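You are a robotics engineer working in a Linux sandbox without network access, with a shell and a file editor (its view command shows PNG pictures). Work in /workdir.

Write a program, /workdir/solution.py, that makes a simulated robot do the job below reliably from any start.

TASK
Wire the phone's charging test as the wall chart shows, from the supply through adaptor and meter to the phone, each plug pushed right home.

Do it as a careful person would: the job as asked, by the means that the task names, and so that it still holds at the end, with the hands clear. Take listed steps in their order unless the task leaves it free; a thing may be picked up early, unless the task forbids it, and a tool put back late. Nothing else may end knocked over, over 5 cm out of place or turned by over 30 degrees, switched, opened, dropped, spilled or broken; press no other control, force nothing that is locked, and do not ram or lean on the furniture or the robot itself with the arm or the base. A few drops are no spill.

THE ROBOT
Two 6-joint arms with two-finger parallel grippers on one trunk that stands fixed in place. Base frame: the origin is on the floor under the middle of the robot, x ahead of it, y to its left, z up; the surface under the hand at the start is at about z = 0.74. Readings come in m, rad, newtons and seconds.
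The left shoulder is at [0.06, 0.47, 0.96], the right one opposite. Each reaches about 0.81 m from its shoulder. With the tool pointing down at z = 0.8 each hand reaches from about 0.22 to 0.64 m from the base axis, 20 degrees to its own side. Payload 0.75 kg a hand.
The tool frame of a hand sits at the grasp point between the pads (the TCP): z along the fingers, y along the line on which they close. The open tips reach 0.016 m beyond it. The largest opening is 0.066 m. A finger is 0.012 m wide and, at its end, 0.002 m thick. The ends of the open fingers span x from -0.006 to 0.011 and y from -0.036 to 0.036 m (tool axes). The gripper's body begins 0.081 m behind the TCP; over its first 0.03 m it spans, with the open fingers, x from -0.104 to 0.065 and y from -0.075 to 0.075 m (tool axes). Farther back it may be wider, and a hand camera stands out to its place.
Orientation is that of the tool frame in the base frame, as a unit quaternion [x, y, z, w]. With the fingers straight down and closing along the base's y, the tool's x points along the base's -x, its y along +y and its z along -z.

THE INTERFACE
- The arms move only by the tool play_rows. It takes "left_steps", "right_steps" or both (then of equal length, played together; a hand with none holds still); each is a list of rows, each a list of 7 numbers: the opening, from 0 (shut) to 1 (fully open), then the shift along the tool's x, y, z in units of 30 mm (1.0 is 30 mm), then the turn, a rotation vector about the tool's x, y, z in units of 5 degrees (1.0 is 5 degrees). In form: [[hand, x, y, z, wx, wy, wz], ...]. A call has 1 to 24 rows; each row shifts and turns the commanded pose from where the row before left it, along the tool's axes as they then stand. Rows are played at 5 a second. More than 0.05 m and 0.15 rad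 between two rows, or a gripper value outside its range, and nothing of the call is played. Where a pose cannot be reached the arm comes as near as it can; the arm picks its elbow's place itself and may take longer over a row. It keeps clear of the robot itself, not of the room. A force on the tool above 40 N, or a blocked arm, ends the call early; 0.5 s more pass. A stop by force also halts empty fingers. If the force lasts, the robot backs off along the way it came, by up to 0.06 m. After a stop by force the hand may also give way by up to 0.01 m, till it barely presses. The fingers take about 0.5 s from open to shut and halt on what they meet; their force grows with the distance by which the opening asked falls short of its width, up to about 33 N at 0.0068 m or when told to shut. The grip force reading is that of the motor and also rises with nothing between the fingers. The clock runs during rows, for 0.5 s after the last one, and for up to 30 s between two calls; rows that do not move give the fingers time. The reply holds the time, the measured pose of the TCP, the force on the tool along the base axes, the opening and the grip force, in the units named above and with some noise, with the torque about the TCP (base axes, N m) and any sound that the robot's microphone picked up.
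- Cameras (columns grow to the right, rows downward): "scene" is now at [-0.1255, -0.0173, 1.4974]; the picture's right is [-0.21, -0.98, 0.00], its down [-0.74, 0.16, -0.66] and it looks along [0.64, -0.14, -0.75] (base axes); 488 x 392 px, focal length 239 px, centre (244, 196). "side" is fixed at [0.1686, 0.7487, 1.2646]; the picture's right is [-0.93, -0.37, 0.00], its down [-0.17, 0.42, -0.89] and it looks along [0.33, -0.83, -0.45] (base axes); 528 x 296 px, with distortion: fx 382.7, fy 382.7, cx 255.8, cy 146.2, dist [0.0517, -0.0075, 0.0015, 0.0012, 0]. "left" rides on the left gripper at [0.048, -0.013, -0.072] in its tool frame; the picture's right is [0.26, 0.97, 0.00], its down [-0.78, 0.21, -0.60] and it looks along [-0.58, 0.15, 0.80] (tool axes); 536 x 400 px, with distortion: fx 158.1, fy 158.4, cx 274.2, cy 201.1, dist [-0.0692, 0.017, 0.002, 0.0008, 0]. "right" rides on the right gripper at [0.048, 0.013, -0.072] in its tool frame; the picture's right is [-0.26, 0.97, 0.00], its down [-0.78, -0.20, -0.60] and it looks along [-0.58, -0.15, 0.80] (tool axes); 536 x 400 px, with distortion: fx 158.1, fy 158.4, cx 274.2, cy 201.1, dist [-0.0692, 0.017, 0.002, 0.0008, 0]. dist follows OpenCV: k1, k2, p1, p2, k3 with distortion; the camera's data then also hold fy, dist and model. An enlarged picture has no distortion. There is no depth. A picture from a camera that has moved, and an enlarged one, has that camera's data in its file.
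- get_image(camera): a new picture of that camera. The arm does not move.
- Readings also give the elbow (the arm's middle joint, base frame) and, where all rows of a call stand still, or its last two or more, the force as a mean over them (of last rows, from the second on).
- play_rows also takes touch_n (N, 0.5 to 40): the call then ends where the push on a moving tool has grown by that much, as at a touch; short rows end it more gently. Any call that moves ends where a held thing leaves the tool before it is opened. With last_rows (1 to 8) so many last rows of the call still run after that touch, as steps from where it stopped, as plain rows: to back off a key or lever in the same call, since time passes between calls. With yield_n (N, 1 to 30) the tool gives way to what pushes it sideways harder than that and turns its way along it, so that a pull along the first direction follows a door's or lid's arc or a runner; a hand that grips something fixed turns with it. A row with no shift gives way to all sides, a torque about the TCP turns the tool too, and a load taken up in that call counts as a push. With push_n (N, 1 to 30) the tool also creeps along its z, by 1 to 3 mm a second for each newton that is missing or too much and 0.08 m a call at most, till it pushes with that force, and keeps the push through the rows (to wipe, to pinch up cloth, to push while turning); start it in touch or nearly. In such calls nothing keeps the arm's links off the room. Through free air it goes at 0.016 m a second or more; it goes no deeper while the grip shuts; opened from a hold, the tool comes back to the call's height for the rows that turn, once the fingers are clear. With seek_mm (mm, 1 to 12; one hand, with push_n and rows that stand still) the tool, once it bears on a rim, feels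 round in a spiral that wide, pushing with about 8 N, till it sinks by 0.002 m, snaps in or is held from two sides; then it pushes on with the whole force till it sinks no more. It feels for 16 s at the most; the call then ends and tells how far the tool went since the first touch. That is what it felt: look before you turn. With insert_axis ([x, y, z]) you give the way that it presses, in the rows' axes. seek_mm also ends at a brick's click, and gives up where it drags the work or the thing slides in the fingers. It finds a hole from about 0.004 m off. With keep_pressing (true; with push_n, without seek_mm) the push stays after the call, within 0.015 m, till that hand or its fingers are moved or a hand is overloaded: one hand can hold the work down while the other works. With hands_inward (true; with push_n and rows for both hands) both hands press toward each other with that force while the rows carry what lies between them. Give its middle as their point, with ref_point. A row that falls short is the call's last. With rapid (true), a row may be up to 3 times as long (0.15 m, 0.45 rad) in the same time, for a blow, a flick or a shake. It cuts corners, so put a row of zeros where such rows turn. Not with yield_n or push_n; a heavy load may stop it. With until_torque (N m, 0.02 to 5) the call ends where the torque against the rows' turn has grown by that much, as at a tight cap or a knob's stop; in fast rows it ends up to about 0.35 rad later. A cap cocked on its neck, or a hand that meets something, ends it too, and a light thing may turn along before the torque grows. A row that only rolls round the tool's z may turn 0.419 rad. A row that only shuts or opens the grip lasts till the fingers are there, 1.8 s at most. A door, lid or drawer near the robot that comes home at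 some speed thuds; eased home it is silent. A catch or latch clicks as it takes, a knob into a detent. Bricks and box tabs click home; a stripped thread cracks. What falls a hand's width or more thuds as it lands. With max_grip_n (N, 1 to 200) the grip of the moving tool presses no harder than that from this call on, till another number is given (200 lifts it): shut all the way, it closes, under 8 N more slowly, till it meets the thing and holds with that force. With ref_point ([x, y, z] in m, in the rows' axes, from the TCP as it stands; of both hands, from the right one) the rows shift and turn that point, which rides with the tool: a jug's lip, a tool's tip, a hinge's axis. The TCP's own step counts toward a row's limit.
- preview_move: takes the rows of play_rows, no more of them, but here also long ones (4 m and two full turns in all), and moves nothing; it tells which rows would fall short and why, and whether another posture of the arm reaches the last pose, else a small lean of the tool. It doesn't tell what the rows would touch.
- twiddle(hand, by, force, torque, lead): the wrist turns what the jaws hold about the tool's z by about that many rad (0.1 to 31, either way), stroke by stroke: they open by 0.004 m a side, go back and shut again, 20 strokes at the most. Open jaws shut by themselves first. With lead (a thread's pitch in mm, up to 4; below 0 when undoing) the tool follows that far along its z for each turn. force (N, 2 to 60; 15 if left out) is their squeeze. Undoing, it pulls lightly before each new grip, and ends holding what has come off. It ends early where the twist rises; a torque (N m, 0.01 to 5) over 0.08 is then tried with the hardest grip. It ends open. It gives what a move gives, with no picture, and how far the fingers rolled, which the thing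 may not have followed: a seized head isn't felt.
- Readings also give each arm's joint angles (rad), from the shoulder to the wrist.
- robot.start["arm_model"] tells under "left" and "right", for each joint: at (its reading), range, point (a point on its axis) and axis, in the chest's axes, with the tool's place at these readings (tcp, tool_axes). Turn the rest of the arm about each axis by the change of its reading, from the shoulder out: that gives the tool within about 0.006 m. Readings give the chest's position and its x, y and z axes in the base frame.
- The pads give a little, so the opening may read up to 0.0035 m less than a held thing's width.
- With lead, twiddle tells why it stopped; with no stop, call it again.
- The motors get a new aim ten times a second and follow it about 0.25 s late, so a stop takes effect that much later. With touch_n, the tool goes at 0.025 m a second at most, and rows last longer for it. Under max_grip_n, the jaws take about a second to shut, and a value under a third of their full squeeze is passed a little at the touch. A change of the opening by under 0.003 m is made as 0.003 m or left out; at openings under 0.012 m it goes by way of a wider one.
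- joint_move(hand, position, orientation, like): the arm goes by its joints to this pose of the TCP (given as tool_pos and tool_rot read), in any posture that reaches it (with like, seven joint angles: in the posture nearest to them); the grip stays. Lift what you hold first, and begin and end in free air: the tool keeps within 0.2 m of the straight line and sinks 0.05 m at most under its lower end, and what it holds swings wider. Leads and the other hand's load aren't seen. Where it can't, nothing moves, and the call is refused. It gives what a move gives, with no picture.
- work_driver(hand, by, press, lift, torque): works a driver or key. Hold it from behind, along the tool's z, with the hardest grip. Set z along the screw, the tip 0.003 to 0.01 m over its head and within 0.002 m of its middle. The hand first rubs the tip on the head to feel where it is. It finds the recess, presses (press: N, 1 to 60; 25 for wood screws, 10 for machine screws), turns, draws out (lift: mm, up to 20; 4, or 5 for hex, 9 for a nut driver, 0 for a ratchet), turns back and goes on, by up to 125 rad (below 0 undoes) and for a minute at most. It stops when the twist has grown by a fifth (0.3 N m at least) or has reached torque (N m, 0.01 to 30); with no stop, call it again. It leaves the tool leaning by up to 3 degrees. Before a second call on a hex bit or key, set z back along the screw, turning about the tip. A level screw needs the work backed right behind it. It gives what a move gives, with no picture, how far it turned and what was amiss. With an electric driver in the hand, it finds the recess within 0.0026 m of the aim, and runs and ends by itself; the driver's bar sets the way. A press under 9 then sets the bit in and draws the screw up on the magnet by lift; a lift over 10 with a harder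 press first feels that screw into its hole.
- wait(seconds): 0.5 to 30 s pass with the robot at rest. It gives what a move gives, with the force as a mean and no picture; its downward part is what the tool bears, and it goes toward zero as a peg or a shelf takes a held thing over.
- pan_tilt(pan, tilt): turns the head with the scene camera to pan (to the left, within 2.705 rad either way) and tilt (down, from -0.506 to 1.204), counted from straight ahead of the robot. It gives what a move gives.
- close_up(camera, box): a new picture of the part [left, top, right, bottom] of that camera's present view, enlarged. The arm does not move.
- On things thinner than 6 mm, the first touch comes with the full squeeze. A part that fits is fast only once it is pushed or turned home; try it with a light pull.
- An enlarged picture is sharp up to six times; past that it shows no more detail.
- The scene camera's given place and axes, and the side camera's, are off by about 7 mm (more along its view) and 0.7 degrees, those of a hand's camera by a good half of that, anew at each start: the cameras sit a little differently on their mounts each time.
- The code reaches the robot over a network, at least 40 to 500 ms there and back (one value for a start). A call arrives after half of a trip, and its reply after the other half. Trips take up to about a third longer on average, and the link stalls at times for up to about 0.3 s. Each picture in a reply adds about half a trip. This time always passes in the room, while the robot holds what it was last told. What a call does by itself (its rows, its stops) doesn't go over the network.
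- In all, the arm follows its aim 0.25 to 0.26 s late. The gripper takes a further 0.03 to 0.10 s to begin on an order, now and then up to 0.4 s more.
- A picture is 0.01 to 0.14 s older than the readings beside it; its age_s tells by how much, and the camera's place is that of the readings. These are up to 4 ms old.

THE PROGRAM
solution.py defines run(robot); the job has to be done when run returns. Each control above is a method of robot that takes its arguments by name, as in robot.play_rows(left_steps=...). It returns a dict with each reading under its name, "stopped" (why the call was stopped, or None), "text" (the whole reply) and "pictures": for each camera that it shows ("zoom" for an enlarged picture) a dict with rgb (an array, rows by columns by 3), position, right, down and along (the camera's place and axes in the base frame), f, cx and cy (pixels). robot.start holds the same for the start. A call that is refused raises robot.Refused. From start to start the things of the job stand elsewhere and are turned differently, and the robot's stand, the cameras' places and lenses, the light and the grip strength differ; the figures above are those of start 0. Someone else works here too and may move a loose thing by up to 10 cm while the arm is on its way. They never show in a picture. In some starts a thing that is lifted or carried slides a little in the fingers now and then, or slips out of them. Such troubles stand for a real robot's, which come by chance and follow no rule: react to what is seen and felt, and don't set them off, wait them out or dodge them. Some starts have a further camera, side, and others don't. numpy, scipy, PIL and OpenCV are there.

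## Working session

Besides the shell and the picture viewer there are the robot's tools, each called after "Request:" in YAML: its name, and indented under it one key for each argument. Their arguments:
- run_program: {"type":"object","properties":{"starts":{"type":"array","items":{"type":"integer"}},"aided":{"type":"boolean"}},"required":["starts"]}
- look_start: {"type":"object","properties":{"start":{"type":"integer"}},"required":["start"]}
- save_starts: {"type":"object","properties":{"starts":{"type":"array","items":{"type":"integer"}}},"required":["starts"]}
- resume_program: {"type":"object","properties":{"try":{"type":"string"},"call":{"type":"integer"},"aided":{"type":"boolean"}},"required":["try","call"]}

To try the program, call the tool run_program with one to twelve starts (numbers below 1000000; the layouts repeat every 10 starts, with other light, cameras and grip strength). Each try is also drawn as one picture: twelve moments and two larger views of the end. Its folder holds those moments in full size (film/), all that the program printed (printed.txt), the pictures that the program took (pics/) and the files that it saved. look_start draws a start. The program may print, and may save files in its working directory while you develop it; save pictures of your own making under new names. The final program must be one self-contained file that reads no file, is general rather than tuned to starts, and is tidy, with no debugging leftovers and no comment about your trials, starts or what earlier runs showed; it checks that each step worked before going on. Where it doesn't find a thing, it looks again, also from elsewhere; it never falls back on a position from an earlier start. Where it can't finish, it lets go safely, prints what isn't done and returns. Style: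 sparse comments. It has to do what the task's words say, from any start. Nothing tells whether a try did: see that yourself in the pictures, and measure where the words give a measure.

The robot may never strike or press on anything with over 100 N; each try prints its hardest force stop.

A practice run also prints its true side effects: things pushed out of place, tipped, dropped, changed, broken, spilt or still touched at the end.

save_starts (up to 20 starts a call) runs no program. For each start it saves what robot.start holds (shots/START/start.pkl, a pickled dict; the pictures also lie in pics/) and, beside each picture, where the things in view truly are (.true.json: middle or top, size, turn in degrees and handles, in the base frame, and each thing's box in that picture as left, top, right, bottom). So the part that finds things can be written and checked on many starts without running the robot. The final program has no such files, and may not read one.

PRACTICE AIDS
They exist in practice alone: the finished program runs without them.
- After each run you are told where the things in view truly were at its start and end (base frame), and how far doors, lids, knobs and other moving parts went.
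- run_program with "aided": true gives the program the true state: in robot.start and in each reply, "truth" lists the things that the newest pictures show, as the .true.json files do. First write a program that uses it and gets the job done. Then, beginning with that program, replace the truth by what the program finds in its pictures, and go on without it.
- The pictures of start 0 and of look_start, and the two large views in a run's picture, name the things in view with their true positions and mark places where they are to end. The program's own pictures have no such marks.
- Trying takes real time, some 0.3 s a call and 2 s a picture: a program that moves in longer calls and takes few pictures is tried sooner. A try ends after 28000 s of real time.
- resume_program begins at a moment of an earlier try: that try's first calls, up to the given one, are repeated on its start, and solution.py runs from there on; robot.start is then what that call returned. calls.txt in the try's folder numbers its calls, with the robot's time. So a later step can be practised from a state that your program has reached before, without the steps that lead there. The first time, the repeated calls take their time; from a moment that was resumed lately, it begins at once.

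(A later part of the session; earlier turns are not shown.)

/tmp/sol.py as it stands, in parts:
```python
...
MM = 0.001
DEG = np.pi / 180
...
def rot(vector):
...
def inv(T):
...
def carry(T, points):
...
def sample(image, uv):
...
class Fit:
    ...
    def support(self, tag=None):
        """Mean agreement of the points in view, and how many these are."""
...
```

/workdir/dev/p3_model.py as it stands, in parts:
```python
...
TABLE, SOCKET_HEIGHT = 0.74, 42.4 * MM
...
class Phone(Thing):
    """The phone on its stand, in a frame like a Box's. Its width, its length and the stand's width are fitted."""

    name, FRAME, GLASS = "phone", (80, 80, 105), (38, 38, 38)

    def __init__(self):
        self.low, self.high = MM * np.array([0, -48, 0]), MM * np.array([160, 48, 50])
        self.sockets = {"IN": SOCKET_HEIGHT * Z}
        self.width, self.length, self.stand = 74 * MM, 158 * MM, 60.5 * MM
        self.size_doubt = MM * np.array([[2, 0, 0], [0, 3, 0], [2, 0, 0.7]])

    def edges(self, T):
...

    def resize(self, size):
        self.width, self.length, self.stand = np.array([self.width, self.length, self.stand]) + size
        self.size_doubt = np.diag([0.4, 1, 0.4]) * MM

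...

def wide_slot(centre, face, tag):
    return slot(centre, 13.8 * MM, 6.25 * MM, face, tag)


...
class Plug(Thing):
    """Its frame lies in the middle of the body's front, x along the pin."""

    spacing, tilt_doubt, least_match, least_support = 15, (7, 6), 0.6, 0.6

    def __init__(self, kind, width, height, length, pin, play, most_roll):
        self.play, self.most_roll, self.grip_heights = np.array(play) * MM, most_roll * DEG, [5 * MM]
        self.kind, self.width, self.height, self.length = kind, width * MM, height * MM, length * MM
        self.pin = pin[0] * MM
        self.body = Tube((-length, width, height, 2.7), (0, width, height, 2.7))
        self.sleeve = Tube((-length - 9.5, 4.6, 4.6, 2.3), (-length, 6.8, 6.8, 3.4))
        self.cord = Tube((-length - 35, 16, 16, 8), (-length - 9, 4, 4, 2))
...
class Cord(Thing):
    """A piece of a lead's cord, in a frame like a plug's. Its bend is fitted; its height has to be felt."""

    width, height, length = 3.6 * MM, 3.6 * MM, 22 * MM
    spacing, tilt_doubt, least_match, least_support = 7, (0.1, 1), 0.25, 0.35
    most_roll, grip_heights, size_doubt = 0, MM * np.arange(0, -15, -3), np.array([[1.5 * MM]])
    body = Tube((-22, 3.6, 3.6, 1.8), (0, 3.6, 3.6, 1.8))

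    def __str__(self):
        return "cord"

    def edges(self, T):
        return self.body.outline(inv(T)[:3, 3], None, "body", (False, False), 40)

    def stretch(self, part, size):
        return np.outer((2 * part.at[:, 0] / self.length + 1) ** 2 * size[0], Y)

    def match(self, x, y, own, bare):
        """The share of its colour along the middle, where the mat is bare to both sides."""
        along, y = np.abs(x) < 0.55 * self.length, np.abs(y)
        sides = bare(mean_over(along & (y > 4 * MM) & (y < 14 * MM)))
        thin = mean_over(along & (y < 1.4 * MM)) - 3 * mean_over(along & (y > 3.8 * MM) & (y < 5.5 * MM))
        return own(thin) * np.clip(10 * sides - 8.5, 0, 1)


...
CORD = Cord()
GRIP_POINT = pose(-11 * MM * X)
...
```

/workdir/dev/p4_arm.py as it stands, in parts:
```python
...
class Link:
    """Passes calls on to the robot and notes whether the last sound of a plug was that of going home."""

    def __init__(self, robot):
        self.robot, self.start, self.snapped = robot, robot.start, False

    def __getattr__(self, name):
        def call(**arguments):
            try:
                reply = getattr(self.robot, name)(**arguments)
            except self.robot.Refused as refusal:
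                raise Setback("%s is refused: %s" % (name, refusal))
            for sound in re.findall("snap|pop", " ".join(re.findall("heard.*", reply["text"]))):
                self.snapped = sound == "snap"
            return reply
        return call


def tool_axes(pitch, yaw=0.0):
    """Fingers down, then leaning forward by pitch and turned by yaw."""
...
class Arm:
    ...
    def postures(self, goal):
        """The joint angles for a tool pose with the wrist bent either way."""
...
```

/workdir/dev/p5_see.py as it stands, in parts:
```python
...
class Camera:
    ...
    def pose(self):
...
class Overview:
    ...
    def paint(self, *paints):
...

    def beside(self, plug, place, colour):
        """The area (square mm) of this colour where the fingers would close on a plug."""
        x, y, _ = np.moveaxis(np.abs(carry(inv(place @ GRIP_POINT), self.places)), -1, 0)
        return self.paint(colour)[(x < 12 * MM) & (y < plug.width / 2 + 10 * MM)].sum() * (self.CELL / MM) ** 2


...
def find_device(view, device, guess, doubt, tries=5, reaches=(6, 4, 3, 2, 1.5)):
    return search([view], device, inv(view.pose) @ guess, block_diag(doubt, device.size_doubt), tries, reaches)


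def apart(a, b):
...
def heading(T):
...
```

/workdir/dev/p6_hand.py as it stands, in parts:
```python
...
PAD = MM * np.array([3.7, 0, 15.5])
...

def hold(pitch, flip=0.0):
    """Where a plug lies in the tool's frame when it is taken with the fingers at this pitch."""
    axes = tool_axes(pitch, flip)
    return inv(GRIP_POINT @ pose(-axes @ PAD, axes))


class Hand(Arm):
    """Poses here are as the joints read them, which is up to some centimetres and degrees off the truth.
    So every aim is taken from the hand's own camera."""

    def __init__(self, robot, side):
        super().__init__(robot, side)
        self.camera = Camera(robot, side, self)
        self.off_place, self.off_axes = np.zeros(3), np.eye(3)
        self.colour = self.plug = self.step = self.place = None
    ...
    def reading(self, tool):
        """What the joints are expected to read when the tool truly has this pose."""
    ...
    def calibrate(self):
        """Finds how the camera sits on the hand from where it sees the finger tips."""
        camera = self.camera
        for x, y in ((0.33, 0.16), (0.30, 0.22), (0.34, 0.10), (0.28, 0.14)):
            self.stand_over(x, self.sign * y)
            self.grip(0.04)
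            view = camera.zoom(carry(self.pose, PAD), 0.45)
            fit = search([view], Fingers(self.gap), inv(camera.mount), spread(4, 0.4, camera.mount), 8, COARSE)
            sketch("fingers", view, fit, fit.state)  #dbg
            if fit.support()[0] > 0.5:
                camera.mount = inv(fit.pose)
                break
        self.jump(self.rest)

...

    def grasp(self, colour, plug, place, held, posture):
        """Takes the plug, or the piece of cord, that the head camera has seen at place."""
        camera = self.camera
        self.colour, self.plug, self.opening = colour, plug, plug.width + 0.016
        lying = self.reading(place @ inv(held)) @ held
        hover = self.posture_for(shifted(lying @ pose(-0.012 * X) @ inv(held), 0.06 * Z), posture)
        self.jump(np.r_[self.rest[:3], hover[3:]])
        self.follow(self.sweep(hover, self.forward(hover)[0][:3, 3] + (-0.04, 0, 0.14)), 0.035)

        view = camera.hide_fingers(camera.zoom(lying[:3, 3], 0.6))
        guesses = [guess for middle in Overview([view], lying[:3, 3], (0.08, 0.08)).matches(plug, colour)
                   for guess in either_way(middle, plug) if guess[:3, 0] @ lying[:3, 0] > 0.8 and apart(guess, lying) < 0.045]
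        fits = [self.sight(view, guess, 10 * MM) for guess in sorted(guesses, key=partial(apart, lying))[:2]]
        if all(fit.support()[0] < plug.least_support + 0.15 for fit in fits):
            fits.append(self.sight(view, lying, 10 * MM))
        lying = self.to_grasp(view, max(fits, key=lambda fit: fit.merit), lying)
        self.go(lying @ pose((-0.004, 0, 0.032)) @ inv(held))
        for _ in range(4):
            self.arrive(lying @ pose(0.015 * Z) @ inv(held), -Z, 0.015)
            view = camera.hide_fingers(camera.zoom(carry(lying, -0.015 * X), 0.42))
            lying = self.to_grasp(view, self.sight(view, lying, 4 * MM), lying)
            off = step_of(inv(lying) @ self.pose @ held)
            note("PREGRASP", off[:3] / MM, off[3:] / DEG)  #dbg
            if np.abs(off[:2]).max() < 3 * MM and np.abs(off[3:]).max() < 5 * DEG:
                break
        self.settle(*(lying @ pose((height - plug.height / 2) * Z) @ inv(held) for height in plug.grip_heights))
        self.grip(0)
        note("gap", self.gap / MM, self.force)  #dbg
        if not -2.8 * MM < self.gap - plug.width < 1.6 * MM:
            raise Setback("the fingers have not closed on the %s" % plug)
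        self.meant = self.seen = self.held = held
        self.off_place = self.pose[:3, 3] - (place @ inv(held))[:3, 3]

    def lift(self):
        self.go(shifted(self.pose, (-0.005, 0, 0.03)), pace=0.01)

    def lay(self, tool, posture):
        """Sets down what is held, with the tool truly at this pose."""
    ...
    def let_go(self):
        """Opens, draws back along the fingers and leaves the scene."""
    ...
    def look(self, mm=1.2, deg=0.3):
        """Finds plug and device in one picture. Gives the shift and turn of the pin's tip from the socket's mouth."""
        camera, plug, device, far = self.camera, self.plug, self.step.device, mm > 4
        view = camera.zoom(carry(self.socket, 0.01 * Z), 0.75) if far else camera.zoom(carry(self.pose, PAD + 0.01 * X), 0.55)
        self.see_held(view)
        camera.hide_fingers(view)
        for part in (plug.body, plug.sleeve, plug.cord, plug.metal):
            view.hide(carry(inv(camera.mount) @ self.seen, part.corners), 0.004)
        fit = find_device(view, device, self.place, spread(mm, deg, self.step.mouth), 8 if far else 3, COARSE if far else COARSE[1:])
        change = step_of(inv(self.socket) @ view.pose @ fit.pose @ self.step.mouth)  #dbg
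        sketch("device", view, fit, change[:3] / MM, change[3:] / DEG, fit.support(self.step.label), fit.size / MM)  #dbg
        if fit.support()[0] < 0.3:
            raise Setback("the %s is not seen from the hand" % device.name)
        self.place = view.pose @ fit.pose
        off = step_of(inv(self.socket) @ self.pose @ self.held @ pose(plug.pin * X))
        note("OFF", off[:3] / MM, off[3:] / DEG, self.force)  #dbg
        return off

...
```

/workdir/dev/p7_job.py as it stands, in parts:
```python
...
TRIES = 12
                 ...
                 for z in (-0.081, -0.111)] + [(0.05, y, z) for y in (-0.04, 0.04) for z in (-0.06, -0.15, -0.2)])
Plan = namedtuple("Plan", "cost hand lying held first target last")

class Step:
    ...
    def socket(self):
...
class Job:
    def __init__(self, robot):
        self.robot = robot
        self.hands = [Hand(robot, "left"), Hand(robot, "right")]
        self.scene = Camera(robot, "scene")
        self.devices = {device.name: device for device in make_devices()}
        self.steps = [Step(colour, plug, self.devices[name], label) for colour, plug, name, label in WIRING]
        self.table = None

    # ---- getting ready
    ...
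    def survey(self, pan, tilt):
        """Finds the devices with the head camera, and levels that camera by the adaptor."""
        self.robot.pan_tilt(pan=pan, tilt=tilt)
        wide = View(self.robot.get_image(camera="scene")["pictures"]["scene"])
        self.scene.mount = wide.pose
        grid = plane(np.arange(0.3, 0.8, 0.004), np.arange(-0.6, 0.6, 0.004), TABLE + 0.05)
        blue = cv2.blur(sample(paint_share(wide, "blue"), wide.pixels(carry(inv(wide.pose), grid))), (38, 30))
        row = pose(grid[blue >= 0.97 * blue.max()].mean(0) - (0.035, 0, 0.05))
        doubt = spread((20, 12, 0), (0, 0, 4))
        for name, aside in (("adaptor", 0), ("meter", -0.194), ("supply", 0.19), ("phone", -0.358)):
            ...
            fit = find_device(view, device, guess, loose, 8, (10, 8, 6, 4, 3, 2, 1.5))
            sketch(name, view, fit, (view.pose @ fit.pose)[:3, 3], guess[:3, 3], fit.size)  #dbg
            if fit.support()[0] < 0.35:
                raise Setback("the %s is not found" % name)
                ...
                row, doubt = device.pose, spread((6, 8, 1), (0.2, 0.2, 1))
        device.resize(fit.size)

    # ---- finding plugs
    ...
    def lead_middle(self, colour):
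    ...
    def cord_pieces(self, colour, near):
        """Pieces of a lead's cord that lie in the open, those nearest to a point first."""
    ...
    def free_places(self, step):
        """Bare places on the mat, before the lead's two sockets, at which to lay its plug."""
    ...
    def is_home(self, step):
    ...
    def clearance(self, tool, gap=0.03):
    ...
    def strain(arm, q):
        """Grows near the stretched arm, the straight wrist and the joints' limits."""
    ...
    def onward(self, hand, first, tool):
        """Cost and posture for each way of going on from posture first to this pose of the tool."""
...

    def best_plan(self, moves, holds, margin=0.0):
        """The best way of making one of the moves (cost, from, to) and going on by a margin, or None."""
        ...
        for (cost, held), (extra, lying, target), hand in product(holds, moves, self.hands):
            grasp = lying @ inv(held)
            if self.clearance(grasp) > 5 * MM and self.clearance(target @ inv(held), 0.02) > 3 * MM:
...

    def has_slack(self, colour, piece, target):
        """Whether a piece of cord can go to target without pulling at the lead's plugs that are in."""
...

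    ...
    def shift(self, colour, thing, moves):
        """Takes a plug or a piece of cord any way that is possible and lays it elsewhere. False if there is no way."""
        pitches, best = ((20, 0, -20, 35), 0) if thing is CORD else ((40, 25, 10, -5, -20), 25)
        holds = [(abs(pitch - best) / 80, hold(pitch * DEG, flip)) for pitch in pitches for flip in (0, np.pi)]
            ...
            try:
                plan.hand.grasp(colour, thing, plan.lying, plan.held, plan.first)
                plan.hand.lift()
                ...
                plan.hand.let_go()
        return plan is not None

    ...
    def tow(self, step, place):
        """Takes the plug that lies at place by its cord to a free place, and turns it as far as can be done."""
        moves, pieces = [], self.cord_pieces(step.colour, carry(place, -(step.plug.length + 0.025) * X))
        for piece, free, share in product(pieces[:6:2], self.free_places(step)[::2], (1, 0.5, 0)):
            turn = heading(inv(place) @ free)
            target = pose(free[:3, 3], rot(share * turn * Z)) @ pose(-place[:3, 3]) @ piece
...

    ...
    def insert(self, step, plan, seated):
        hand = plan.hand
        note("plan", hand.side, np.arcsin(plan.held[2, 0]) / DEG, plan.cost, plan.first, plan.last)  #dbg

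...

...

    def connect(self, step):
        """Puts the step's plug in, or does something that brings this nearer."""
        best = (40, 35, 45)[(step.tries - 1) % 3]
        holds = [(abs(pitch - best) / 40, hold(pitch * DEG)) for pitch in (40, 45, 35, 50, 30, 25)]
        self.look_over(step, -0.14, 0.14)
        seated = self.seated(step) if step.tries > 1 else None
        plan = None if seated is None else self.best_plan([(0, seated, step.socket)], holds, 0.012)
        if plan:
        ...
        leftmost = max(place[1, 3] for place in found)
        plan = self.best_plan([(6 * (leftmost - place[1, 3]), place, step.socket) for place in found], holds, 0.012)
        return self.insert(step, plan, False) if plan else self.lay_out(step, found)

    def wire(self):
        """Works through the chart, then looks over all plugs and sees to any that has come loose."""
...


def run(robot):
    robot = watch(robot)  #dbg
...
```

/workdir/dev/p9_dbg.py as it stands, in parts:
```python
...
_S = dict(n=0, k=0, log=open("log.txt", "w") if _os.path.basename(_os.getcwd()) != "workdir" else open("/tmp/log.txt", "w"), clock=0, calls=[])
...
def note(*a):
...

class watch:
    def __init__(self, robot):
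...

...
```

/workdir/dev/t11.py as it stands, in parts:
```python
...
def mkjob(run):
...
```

View /tmp/m.png

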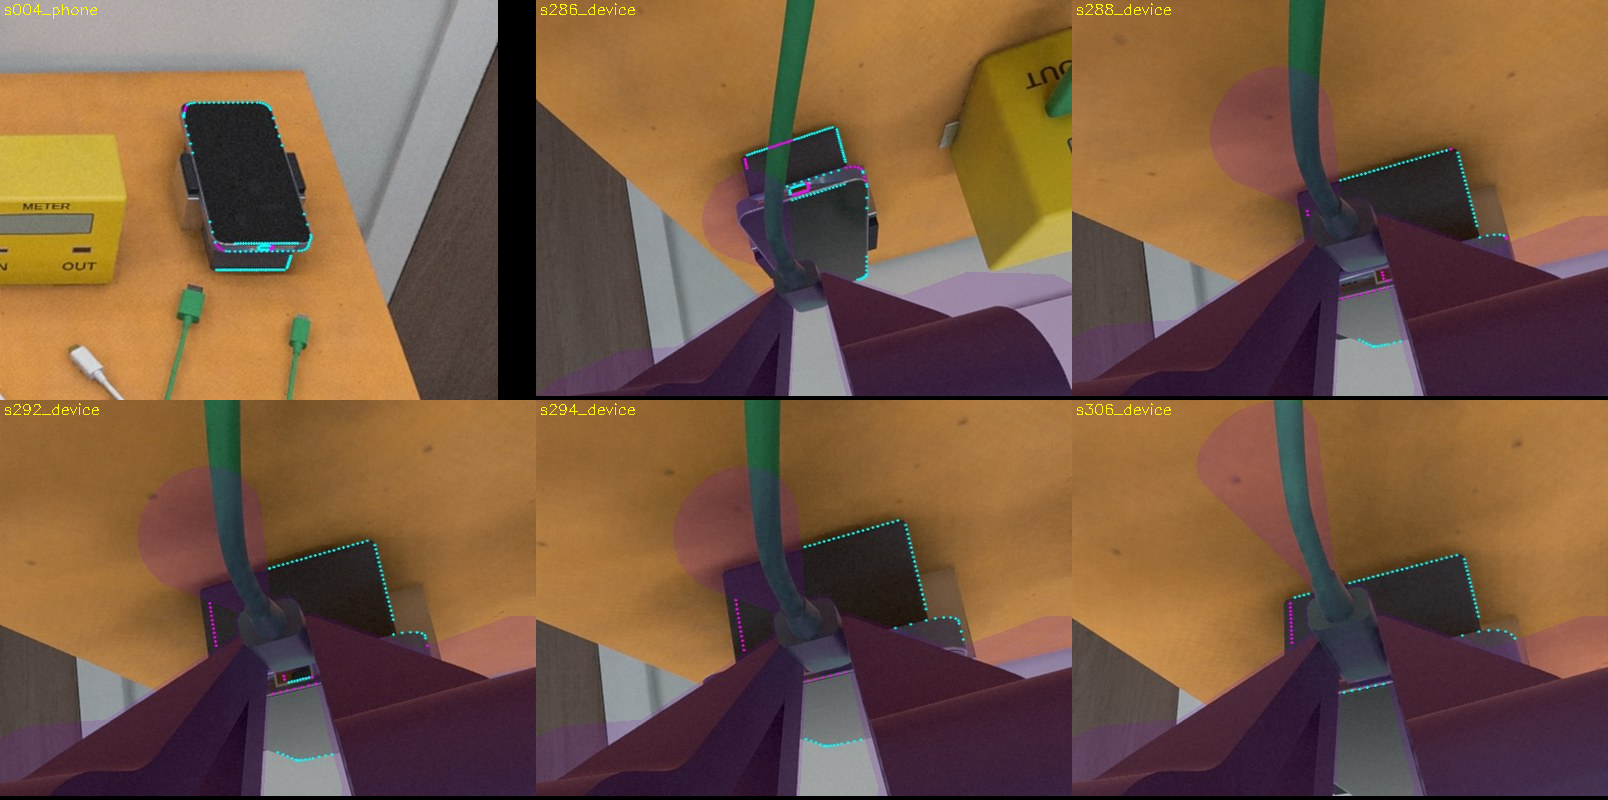

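```bash
cd /workdir/dev; python3 - <<'EOF'
s=open('p3_model.py').read()
s=s.replace('''"""The phone on its stand, in a frame like a Box's. Its width, its length and the stand's width are fitted."""''','''"""The phone on its stand, in a frame like a Box's."""''')
s=s.replace('''        self.width, self.length, self.stand = 74 * MM, 158 * MM, 60.5 * MM
        self.size_doubt = MM * np.array([[2, 0, 0], [0, 3, 0], [2, 0, 0.7]])
''','''        self.width, self.length, self.stand = 73.5 * MM, 158 * MM, 60 * MM
''')
a=s.index('    def resize(self'); b=s.index('def wide_slot')
s=s[:a].rstrip()+'\n\n\n'+s[b:]
open('p3_model.py','w').write(s)
s=open('p5_see.py').read()
s=s.replace("inv(view.pose) @ guess, block_diag(doubt, device.size_doubt), tries, reaches)","inv(view.pose) @ guess, doubt, tries, reaches)")
s=s.replace('''np.abs(carry(inv(place @ GRIP_POINT), self.places)), -1, 0)
        return self.paint(colour)[(x < 12 * MM)''','''np.abs(carry(inv(place), self.places) + 12.5 * MM * X), -1, 0)
        return self.paint(colour)[(x < 10 * MM)''')
s=s.replace('''    def beside(''','''    def trace(self, place, colour, count):
        """Points along a cord, 5 mm apart, going backward from place."""
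        share, points = cv2.GaussianBlur(self.paint(colour), (0, 0), 1.2), []

        def fitness(turn):
            ahead = carry(place @ pose(axes=rot(turn * Z)), np.outer(np.arange(2, 15) * -MM, X))
            return sample(share, ((ahead - self.places[0, 0]) / self.CELL)[:, 1::-1]).mean() - 0.3 * turn ** 2

        for _ in range(count):
            place = place @ pose(axes=rot(max(np.arange(-24, 25, 3) * DEG, key=fitness) * Z)) @ pose(-5 * MM * X)
            points.append(place[:3, 3])
        return np.array(points)

    def beside(''')
open('p5_see.py','w').write(s)

s=open('p6_hand.py').read()
a=s.index('def hold('); b=s.index('class Hand(Arm)')
s=s[:a]+'''class Hold:
    """A way of taking a plug. The fingers lean by pitch; where they come twisted against the plug, they turn it
    straight as they close. `taken` and `held` are its poses in the tool's frame before and after that."""

    def __init__(self, cost, pitch, twist=0, flip=0):
        self.cost, self.twist = cost + (twist / 45) ** 2 + abs(twist) / 200, twist * DEG
        self.taken, self.held = (inv(GRIP_POINT @ pose(-axes @ PAD, axes))
                                 for axes in (tool_axes(pitch * DEG, yaw * DEG) for yaw in (flip + twist, flip)))

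    def opening(self, plug):
        return plug.width / np.cos(self.twist) + 0.016 + 0.016 * abs(np.tan(self.twist))


'''+s[b:]
a=s.index('    def grasp('); b=s.index('    def lift(')
g=s[a:b]
g=g.replace("def grasp(self, colour, plug, place, held, posture)","def grasp(self, colour, plug, place, hold, posture)")
g=g.replace("        camera = self.camera\n","        camera, taken = self.camera, hold.taken\n").replace("plug.width + 0.016","hold.opening(plug)")
g=g.replace("inv(held)) @ held","inv(taken)) @ taken").replace("inv(held)","inv(taken)").replace("self.pose @ held","self.pose @ taken").replace("self.held = held","self.held = hold.held")
g=g.replace("lying @ pose(-0.012 * X) @ inv(taken), 0.06 * Z)","lying @ pose(-0.012 * rot(hold.twist * Z)[:, 0]) @ inv(taken), 0.06 * Z)")
g=g.replace("apart(guess, lying) < 0.045]","apart(guess, lying) < plug.stray]")
s=s[:a]+g+s[b:]
s=s.replace("fit.support(self.step.label), fit.size / MM)  #dbg","fit.support(self.step.label))  #dbg")
s=s.replace('''        note("OFF", off''','''        keep(self, view)  #dbg
        note("OFF", off''')
open('p6_hand.py','w').write(s)

s=open('p3_model.py').read()
s=s.replace("spacing, tilt_doubt, least_match, least_support = 15, (7, 6), 0.6, 0.6","spacing, stray, tilt_doubt, least_match, least_support = 15, 0.05, (7, 6), 0.6, 0.6")
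s=s.replace("spacing, tilt_doubt, least_match, least_support = 7, (0.1, 1), 0.25, 0.35","spacing, stray, tilt_doubt, least_match, least_support = 7, 0.025, (0.1, 1), 0.25, 0.6")
open('p3_model.py','w').write(s)

s=open('p4_arm.py').read()
s=s.replace('''notes whether the last sound of a plug was that of going home."""''','''notes the sounds of plugs that snap in or pop out."""''')
s=s.replace("self.robot, self.start, self.snapped = robot, robot.start, False","self.robot, self.start, self.snapped, self.popped = robot, robot.start, False, False")
s=s.replace('''self.snapped = sound == "snap"''','''self.snapped, self.popped = sound == "snap", self.popped or sound == "pop"''')
open('p4_arm.py','w').write(s)

s=open('p7_job.py').read()
s=s.replace("        device.resize(fit.size)\n","").replace("guess[:3, 3], fit.size)  #dbg","guess[:3, 3])  #dbg")
s=s.replace('"cost hand lying held first target last"','"cost hand lying hold first target last"')
a=s.index('    def best_plan('); b=s.index('    def has_slack')
s=s[:a]+'''    def best_plan(self, plug, moves, holds, margin=0.0):
        """The best way of making one of the moves (cost, from, to) and going on by a margin, or None."""
        options = [(hold.cost + cost + apart(lying, target), hold, lying, target) for hold in holds for cost, lying, target in moves]
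        best = None
        for cost, hold, lying, target in sorted(options, key=lambda option: option[0]):
            if best and best.cost < cost:
                break
            grasp, end = lying @ inv(hold.taken), target @ inv(hold.held)
            if self.clearance(grasp, hold.opening(plug)) < 5 * MM or self.clearance(end, 0.02) < 3 * MM:
                continue
            for hand in self.hands:
                for first in hand.postures(hand.reading(grasp)):
                    for more, last in self.onward(hand, first, target @ pose(margin * X) @ inv(hold.held)):
                        total = cost + 0.5 * self.strain(hand, first) + more
                        if abs(first[4]) > 0.12 and (not best or total < best.cost):
                            best = Plan(total, hand, lying, hold, first, target, last)
        return best

'''+s[b:]
a=s.index('        pitches, best = ((20'); b=s.index('        return plan is not None')
s=s[:a]+'''        if thing is CORD:
            holds = [Hold(abs(pitch) / 80, pitch, 0, flip) for pitch in (0, 20, -20, 35) for flip in (0, 180)]
            moves = [move for move in moves if self.has_slack(colour, *move[1:])]
        else:
            holds = [Hold(abs(pitch - 25) / 80, pitch, twist, flip) for pitch in (50, 40, 25, 10, -5, -20)
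                     for twist in (0, 25, -25, 45, -45) for flip in (0, 180)]
        plan = self.best_plan(thing, [(cost + self.wariness(lying), lying, target) for cost, lying, target in moves], holds)
        if plan:
            hand, off_place = plan.hand, plan.hand.off_place
            self.tried.append(plan.lying)
            note("plan", plan.hand.side, "shift-%s-%s" % (colour, str(thing)[:4]), plan.cost, plan.hold.held[:3, 0], plan.hold.twist / DEG, plan.first, plan.last, plan.lying[:3, 3], heading(plan.lying) / DEG, plan.target[:3, 3], heading(plan.target) / DEG)  #dbg
            try:
                hand.grasp(colour, thing, plan.lying, plan.hold, plan.first)
                hand.lift()
                hand.lay(plan.target @ inv(hand.held), plan.last)
            finally:
                hand.off_place = off_place
                hand.let_go()
'''+s[b:]
s=s.replace('''    def has_slack(''','''    def wariness(self, place):
        """A cost for taking hold where that has been tried before."""
        return sum(apart(place, other) < 0.015 for other in self.tried)

    def has_slack(''')
s=s.replace("        self.table = None\n","        self.table, self.tried = None, []\n")
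a=s.index('        moves, pieces = [], self.cord_pieces(step.colour, carry'); b=s.index('            turn = heading(inv(place)')
s=s[:a]+'''        cord, moves = self.table.trace(place @ pose(-(step.plug.length + 0.008) * X), step.colour, 18), []
        pieces = [piece for piece in self.cord_pieces(step.colour, cord[2])
                  if np.linalg.norm(cord - carry(piece, -CORD.length / 2 * X), axis=1).min() < 5 * MM]
        for piece, free, share in product(pieces[:8:2], self.free_places(step)[::2], (1, 0.5, 0)):
'''+s[b:]
s=s.replace('''np.arcsin(plan.held[2, 0]) / DEG, plan.cost,''','''"%.0f/%.0f" % (np.arcsin(plan.hold.held[2, 0]) / DEG, plan.hold.twist / DEG), plan.cost,''')
s=s.replace("plan.lying, plan.held, plan.first","plan.lying, plan.hold, plan.first")
s=s.replace('''        holds = [(abs(pitch - best) / 40, hold(pitch * DEG)) for pitch in (40, 45, 35, 50, 30, 25)]
''','''        holds = [Hold(abs(pitch - best) / 40, pitch, twist) for twist in (0, 15, -15, 30, -30) for pitch in range(25, 55, 5)]
''')
s=s.replace("self.best_plan([(0, seated, step.socket)], holds, 0.012)","self.best_plan(step.plug, [(0, seated, step.socket)], holds[:6], 0.012)")
s=s.replace("self.best_plan([(6 * (leftmost","self.best_plan(step.plug, [(6 * (leftmost")
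a=s.index('    def wire(self)'); b=s.index('def run(robot)')
s=s[:a]+'''    def next_step(self):
        """The first step that is open. At the end, and after a plug has popped, all plugs are looked over first."""
        if self.robot.popped or all(step.done or step.tries >= TRIES for step in self.steps):
            note("===== check")  #dbg
            self.robot.popped = False
            for step in self.steps:
                step.done = step.done and self.is_home(step)
        return next((step for step in self.steps if not step.done and step.tries < TRIES), None)

    def wire(self):
        for step in iter(self.next_step, None):
            step.tries += 1
            note("=====", step.colour, step.plug.kind, step.device.name, step.label)  #dbg
            try:
                self.connect(step)
            except Setback as setback:
                note("SETBACK", setback)  #dbg
                print("%s: %s" % (step, setback))


'''+s[b:]
open('p7_job.py','w').write(s)
s=open('p9_dbg.py').read()
s=s.replace('''class watch:''','''def keep(hand, view):
    _S.setdefault("looks", []).append(dict(n=_S["n"], side=hand.side, mount=hand.camera.mount, pose=hand.pose, seen=hand.seen, held=hand.held, place=hand.place, gap=hand.gap,
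                                           device=hand.step.device.name, label=hand.step.label, kind=hand.plug.kind, colour=hand.colour, snapped=hand.robot.snapped))
    _pk.dump(_S["looks"], open("looks.pkl", "wb"))


class watch:''')
open('p9_dbg.py','w').write(s)
EOF
./build.sh
cat > t13.py <<'EOF'
from t11 import *
job,d=mkjob('/workdir/runs/018_start%s'%sys.argv[1])
holds = [Hold(abs(pitch - 40) / 40, pitch, twist) for twist in (0, 15, -15, 30, -30) for pitch in range(25, 55, 5)]
h2=[Hold(abs(pitch - 25) / 80, pitch, twist, flip) for pitch in (50, 40, 25, 10, -5, -20) for twist in (0, 25, -25, 45, -45) for flip in (0, 180)]
for k,dy in ((3,0.11),(3,0.2),(6,-0.01),(7,0.06)):
    step=job.steps[k]; face=step.socket[0,3]; y=step.socket[1,3]+dy
    print(step,'y=%.2f'%y); t=time.time()
    free=pose((*job.lead_middle(step.colour)[:2],TABLE+0.005))
    for dx in (0.02,0.04,0.07,0.12,face-0.25):
        row=[]
        for h in range(-180,180,30):
            lying=pose((face-dx,y,TABLE+0.005),rot(h*DEG*Z))@inv(GRIP_POINT)
            p=job.best_plan(step.plug,[(0,lying,step.socket)],holds,0.012); c='D'
            if not p: p=job.best_plan(step.plug,[(0,lying,free)],h2); c='s'
            row.append('%s%s%3.0f/%.1f'%(c,p.hand.side[0],p.hold.twist/DEG,p.cost) if p else '    -    ')
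        print('%.2f'%dx,' '.join(row))
    print('%.0fs'%(time.time()-t))
EOF
timeout 570 python3 t13.py 4
```

```text
1650 solution.py
red test plug into adaptor + y=0.20
0.02     -         -         -         -         -     Dl 30/1.1 Dl  0/0.5 Dl  0/0.5 Dl-30/1.3     -         -         -    
0.04     -         -         -         -     Dl 30/1.4 Dl 15/0.8 Dl  0/0.4 Dl  0/0.4 Dl-15/0.6 sl-45/2.0     -         -    
0.07     -         -         -     Dl 30/1.6 Dl  0/1.0 Dl 15/0.7 Dl  0/0.4 Dl  0/0.4 Dl  0/0.5 Dl-15/0.9 sl-45/2.0     -    
0.12 Dl  0/1.1 Dl-15/1.2 Dl 15/0.8 Dl  0/0.7 Dl  0/0.8 Dl  0/0.7 Dl  0/0.4 Dl  0/0.4 Dl  0/0.5 Dl  0/0.8 Dl-15/1.2 Dl 30/1.7
0.27 Dl  0/0.9 Dl  0/0.8 Dl  0/0.9 Dl-15/1.2 sl 25/1.4 sl  0/0.9 sl  0/0.5 sl  0/0.6 sl  0/0.6 Dl 15/1.5 Dl-15/1.5 Dl 15/1.3
4s
red test plug into adaptor + y=0.29
0.02     -         -         -         -     sl 45/1.9 Dl 15/1.1 Dl  0/0.7 Dl-30/1.3     -         -         -         -    
0.04     -         -         -         -     Dl 30/1.6 Dl 15/1.0 Dl  0/0.6 Dl  0/0.7 Dl-30/1.3     -         -         -    
0.07     -         -         -     Dl 30/1.7 Dl  0/1.1 Dl  0/0.8 Dl  0/0.6 Dl  0/0.4 Dl-15/0.7 Dl-30/1.4     -         -    
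0.12 Dl  0/1.3 Dl-30/1.9 Dl 15/0.9 Dl  0/0.7 Dl  0/0.9 Dl  0/0.8 Dl  0/0.6 Dl  0/0.5 Dl  0/0.4 Dl  0/0.6 Dl-15/1.0 Dl 30/1.9
0.27 Dl  0/1.2 Dl  0/1.0 Dl  0/1.1 Dl-15/1.3 sl-45/1.7 sl 25/1.1 sl  0/0.6 sl  0/0.6 sl  0/0.6 Dl 15/1.3 Dl-15/1.3 Dl 15/1.7
4s
green wide plug into meter OUT y=-0.15
0.02     -     sr-25/1.0 sr-45/1.8     -     sr 45/1.7 Dr 15/0.4 Dr  0/0.2 Dr-15/0.5 sr-45/1.4     -         -     sr 45/1.8
0.04 sr  0/0.5 sr  0/0.5 sr-25/0.9 sr-45/1.7 Dr 15/0.6 Dr  0/0.3 Dr  0/0.2 Dr-15/0.4 Dr  0/0.6 Dr-30/1.2 sr 45/1.8 sr 25/1.0
0.07 sr  0/0.5 sr  0/0.5 sr  0/0.4 Dr 15/1.0 Dr 15/0.6 Dr  0/0.3 Dr  0/0.2 Dr-15/0.4 Dr  0/0.6 Dr  0/0.6 Dr-30/1.2 sr 25/0.9
0.12 Dr  0/1.0 Dr-30/1.6 Dr 15/1.3 Dr  0/0.8 Dr  0/0.5 Dr  0/0.2 Dr  0/0.2 Dr-15/0.5 Dr  0/0.7 Dr  0/0.5 Dr  0/0.5 Dr-30/1.1
0.27 Dr  0/0.7 Dr-15/1.1 Dr 15/1.6 Dr-15/1.6 sr  0/0.6 sr  0/0.6 sr  0/0.6 sr  0/0.8 sr-25/1.3 Dr 15/1.0 Dr  0/0.7 Dr  0/0.6
5s
green narrow plug into phone IN y=-0.21
0.02     -         -         -     sr 25/1.0 Dr 30/1.2 Dr  0/0.4 Dr  0/0.2 Dr  0/0.5 Dr-30/1.1 sr 25/0.8 sr  0/0.4     -    
0.04 sr  0/0.5 sr-25/0.9 sr-45/1.7 sr 25/0.9 Dr 15/0.6 Dr  0/0.3 Dr  0/0.2 Dr  0/0.4 Dr-15/0.7 sr 25/0.8 sr  0/0.3 sr 25/0.9
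0.07 sr  0/0.4 sr  0/0.4 sr  0/0.4 Dr 15/0.8 Dr  0/0.5 Dr  0/0.3 Dr  0/0.2 Dr  0/0.4 Dr  0/0.6 Dr  0/0.6 Dr-15/0.8 sr-25/0.7
0.12 Dr  0/0.9 Dr-15/1.4 Dr 15/1.0 Dr  0/0.6 Dr  0/0.5 Dr  0/0.3 Dr  0/0.3 Dr  0/0.4 Dr  0/0.6 Dr  0/0.7 Dr  0/0.7 Dr  0/0.7
0.27 Dr  0/0.9 Dr-15/1.2 Dr 15/1.5 Dr-15/1.5 sr  0/0.6 sr  0/0.6 sr  0/0.6 sr  0/0.9 sr-25/1.5 Dr 15/1.1 Dr  0/0.8 Dr  0/0.8
4s
```

```bash
cd /workdir; wc -l dev/p*.py solution.py; cat dev/build.sh
```

```text
   114 dev/p1_geom.py
   179 dev/p2_fit.py
   278 dev/p3_model.py
   234 dev/p4_arm.py
   130 dev/p5_see.py
   270 dev/p6_hand.py
   369 dev/p7_job.py
    76 dev/p9_dbg.py
    63 dev/pba.py
    33 dev/phba.py
    29 dev/phba2.py
    19 dev/pushes.py
  1650 solution.py
  3444 total
#!/bin/bash
cd /workdir
if [ "$1" = final ]; then cat dev/p[1-8]_*.py | grep -v '#dbg' > solution.py; else cat dev/p[1-9]_*.py > solution.py; fi
python3 -m py_compile solution.py && wc -l solution.py
```

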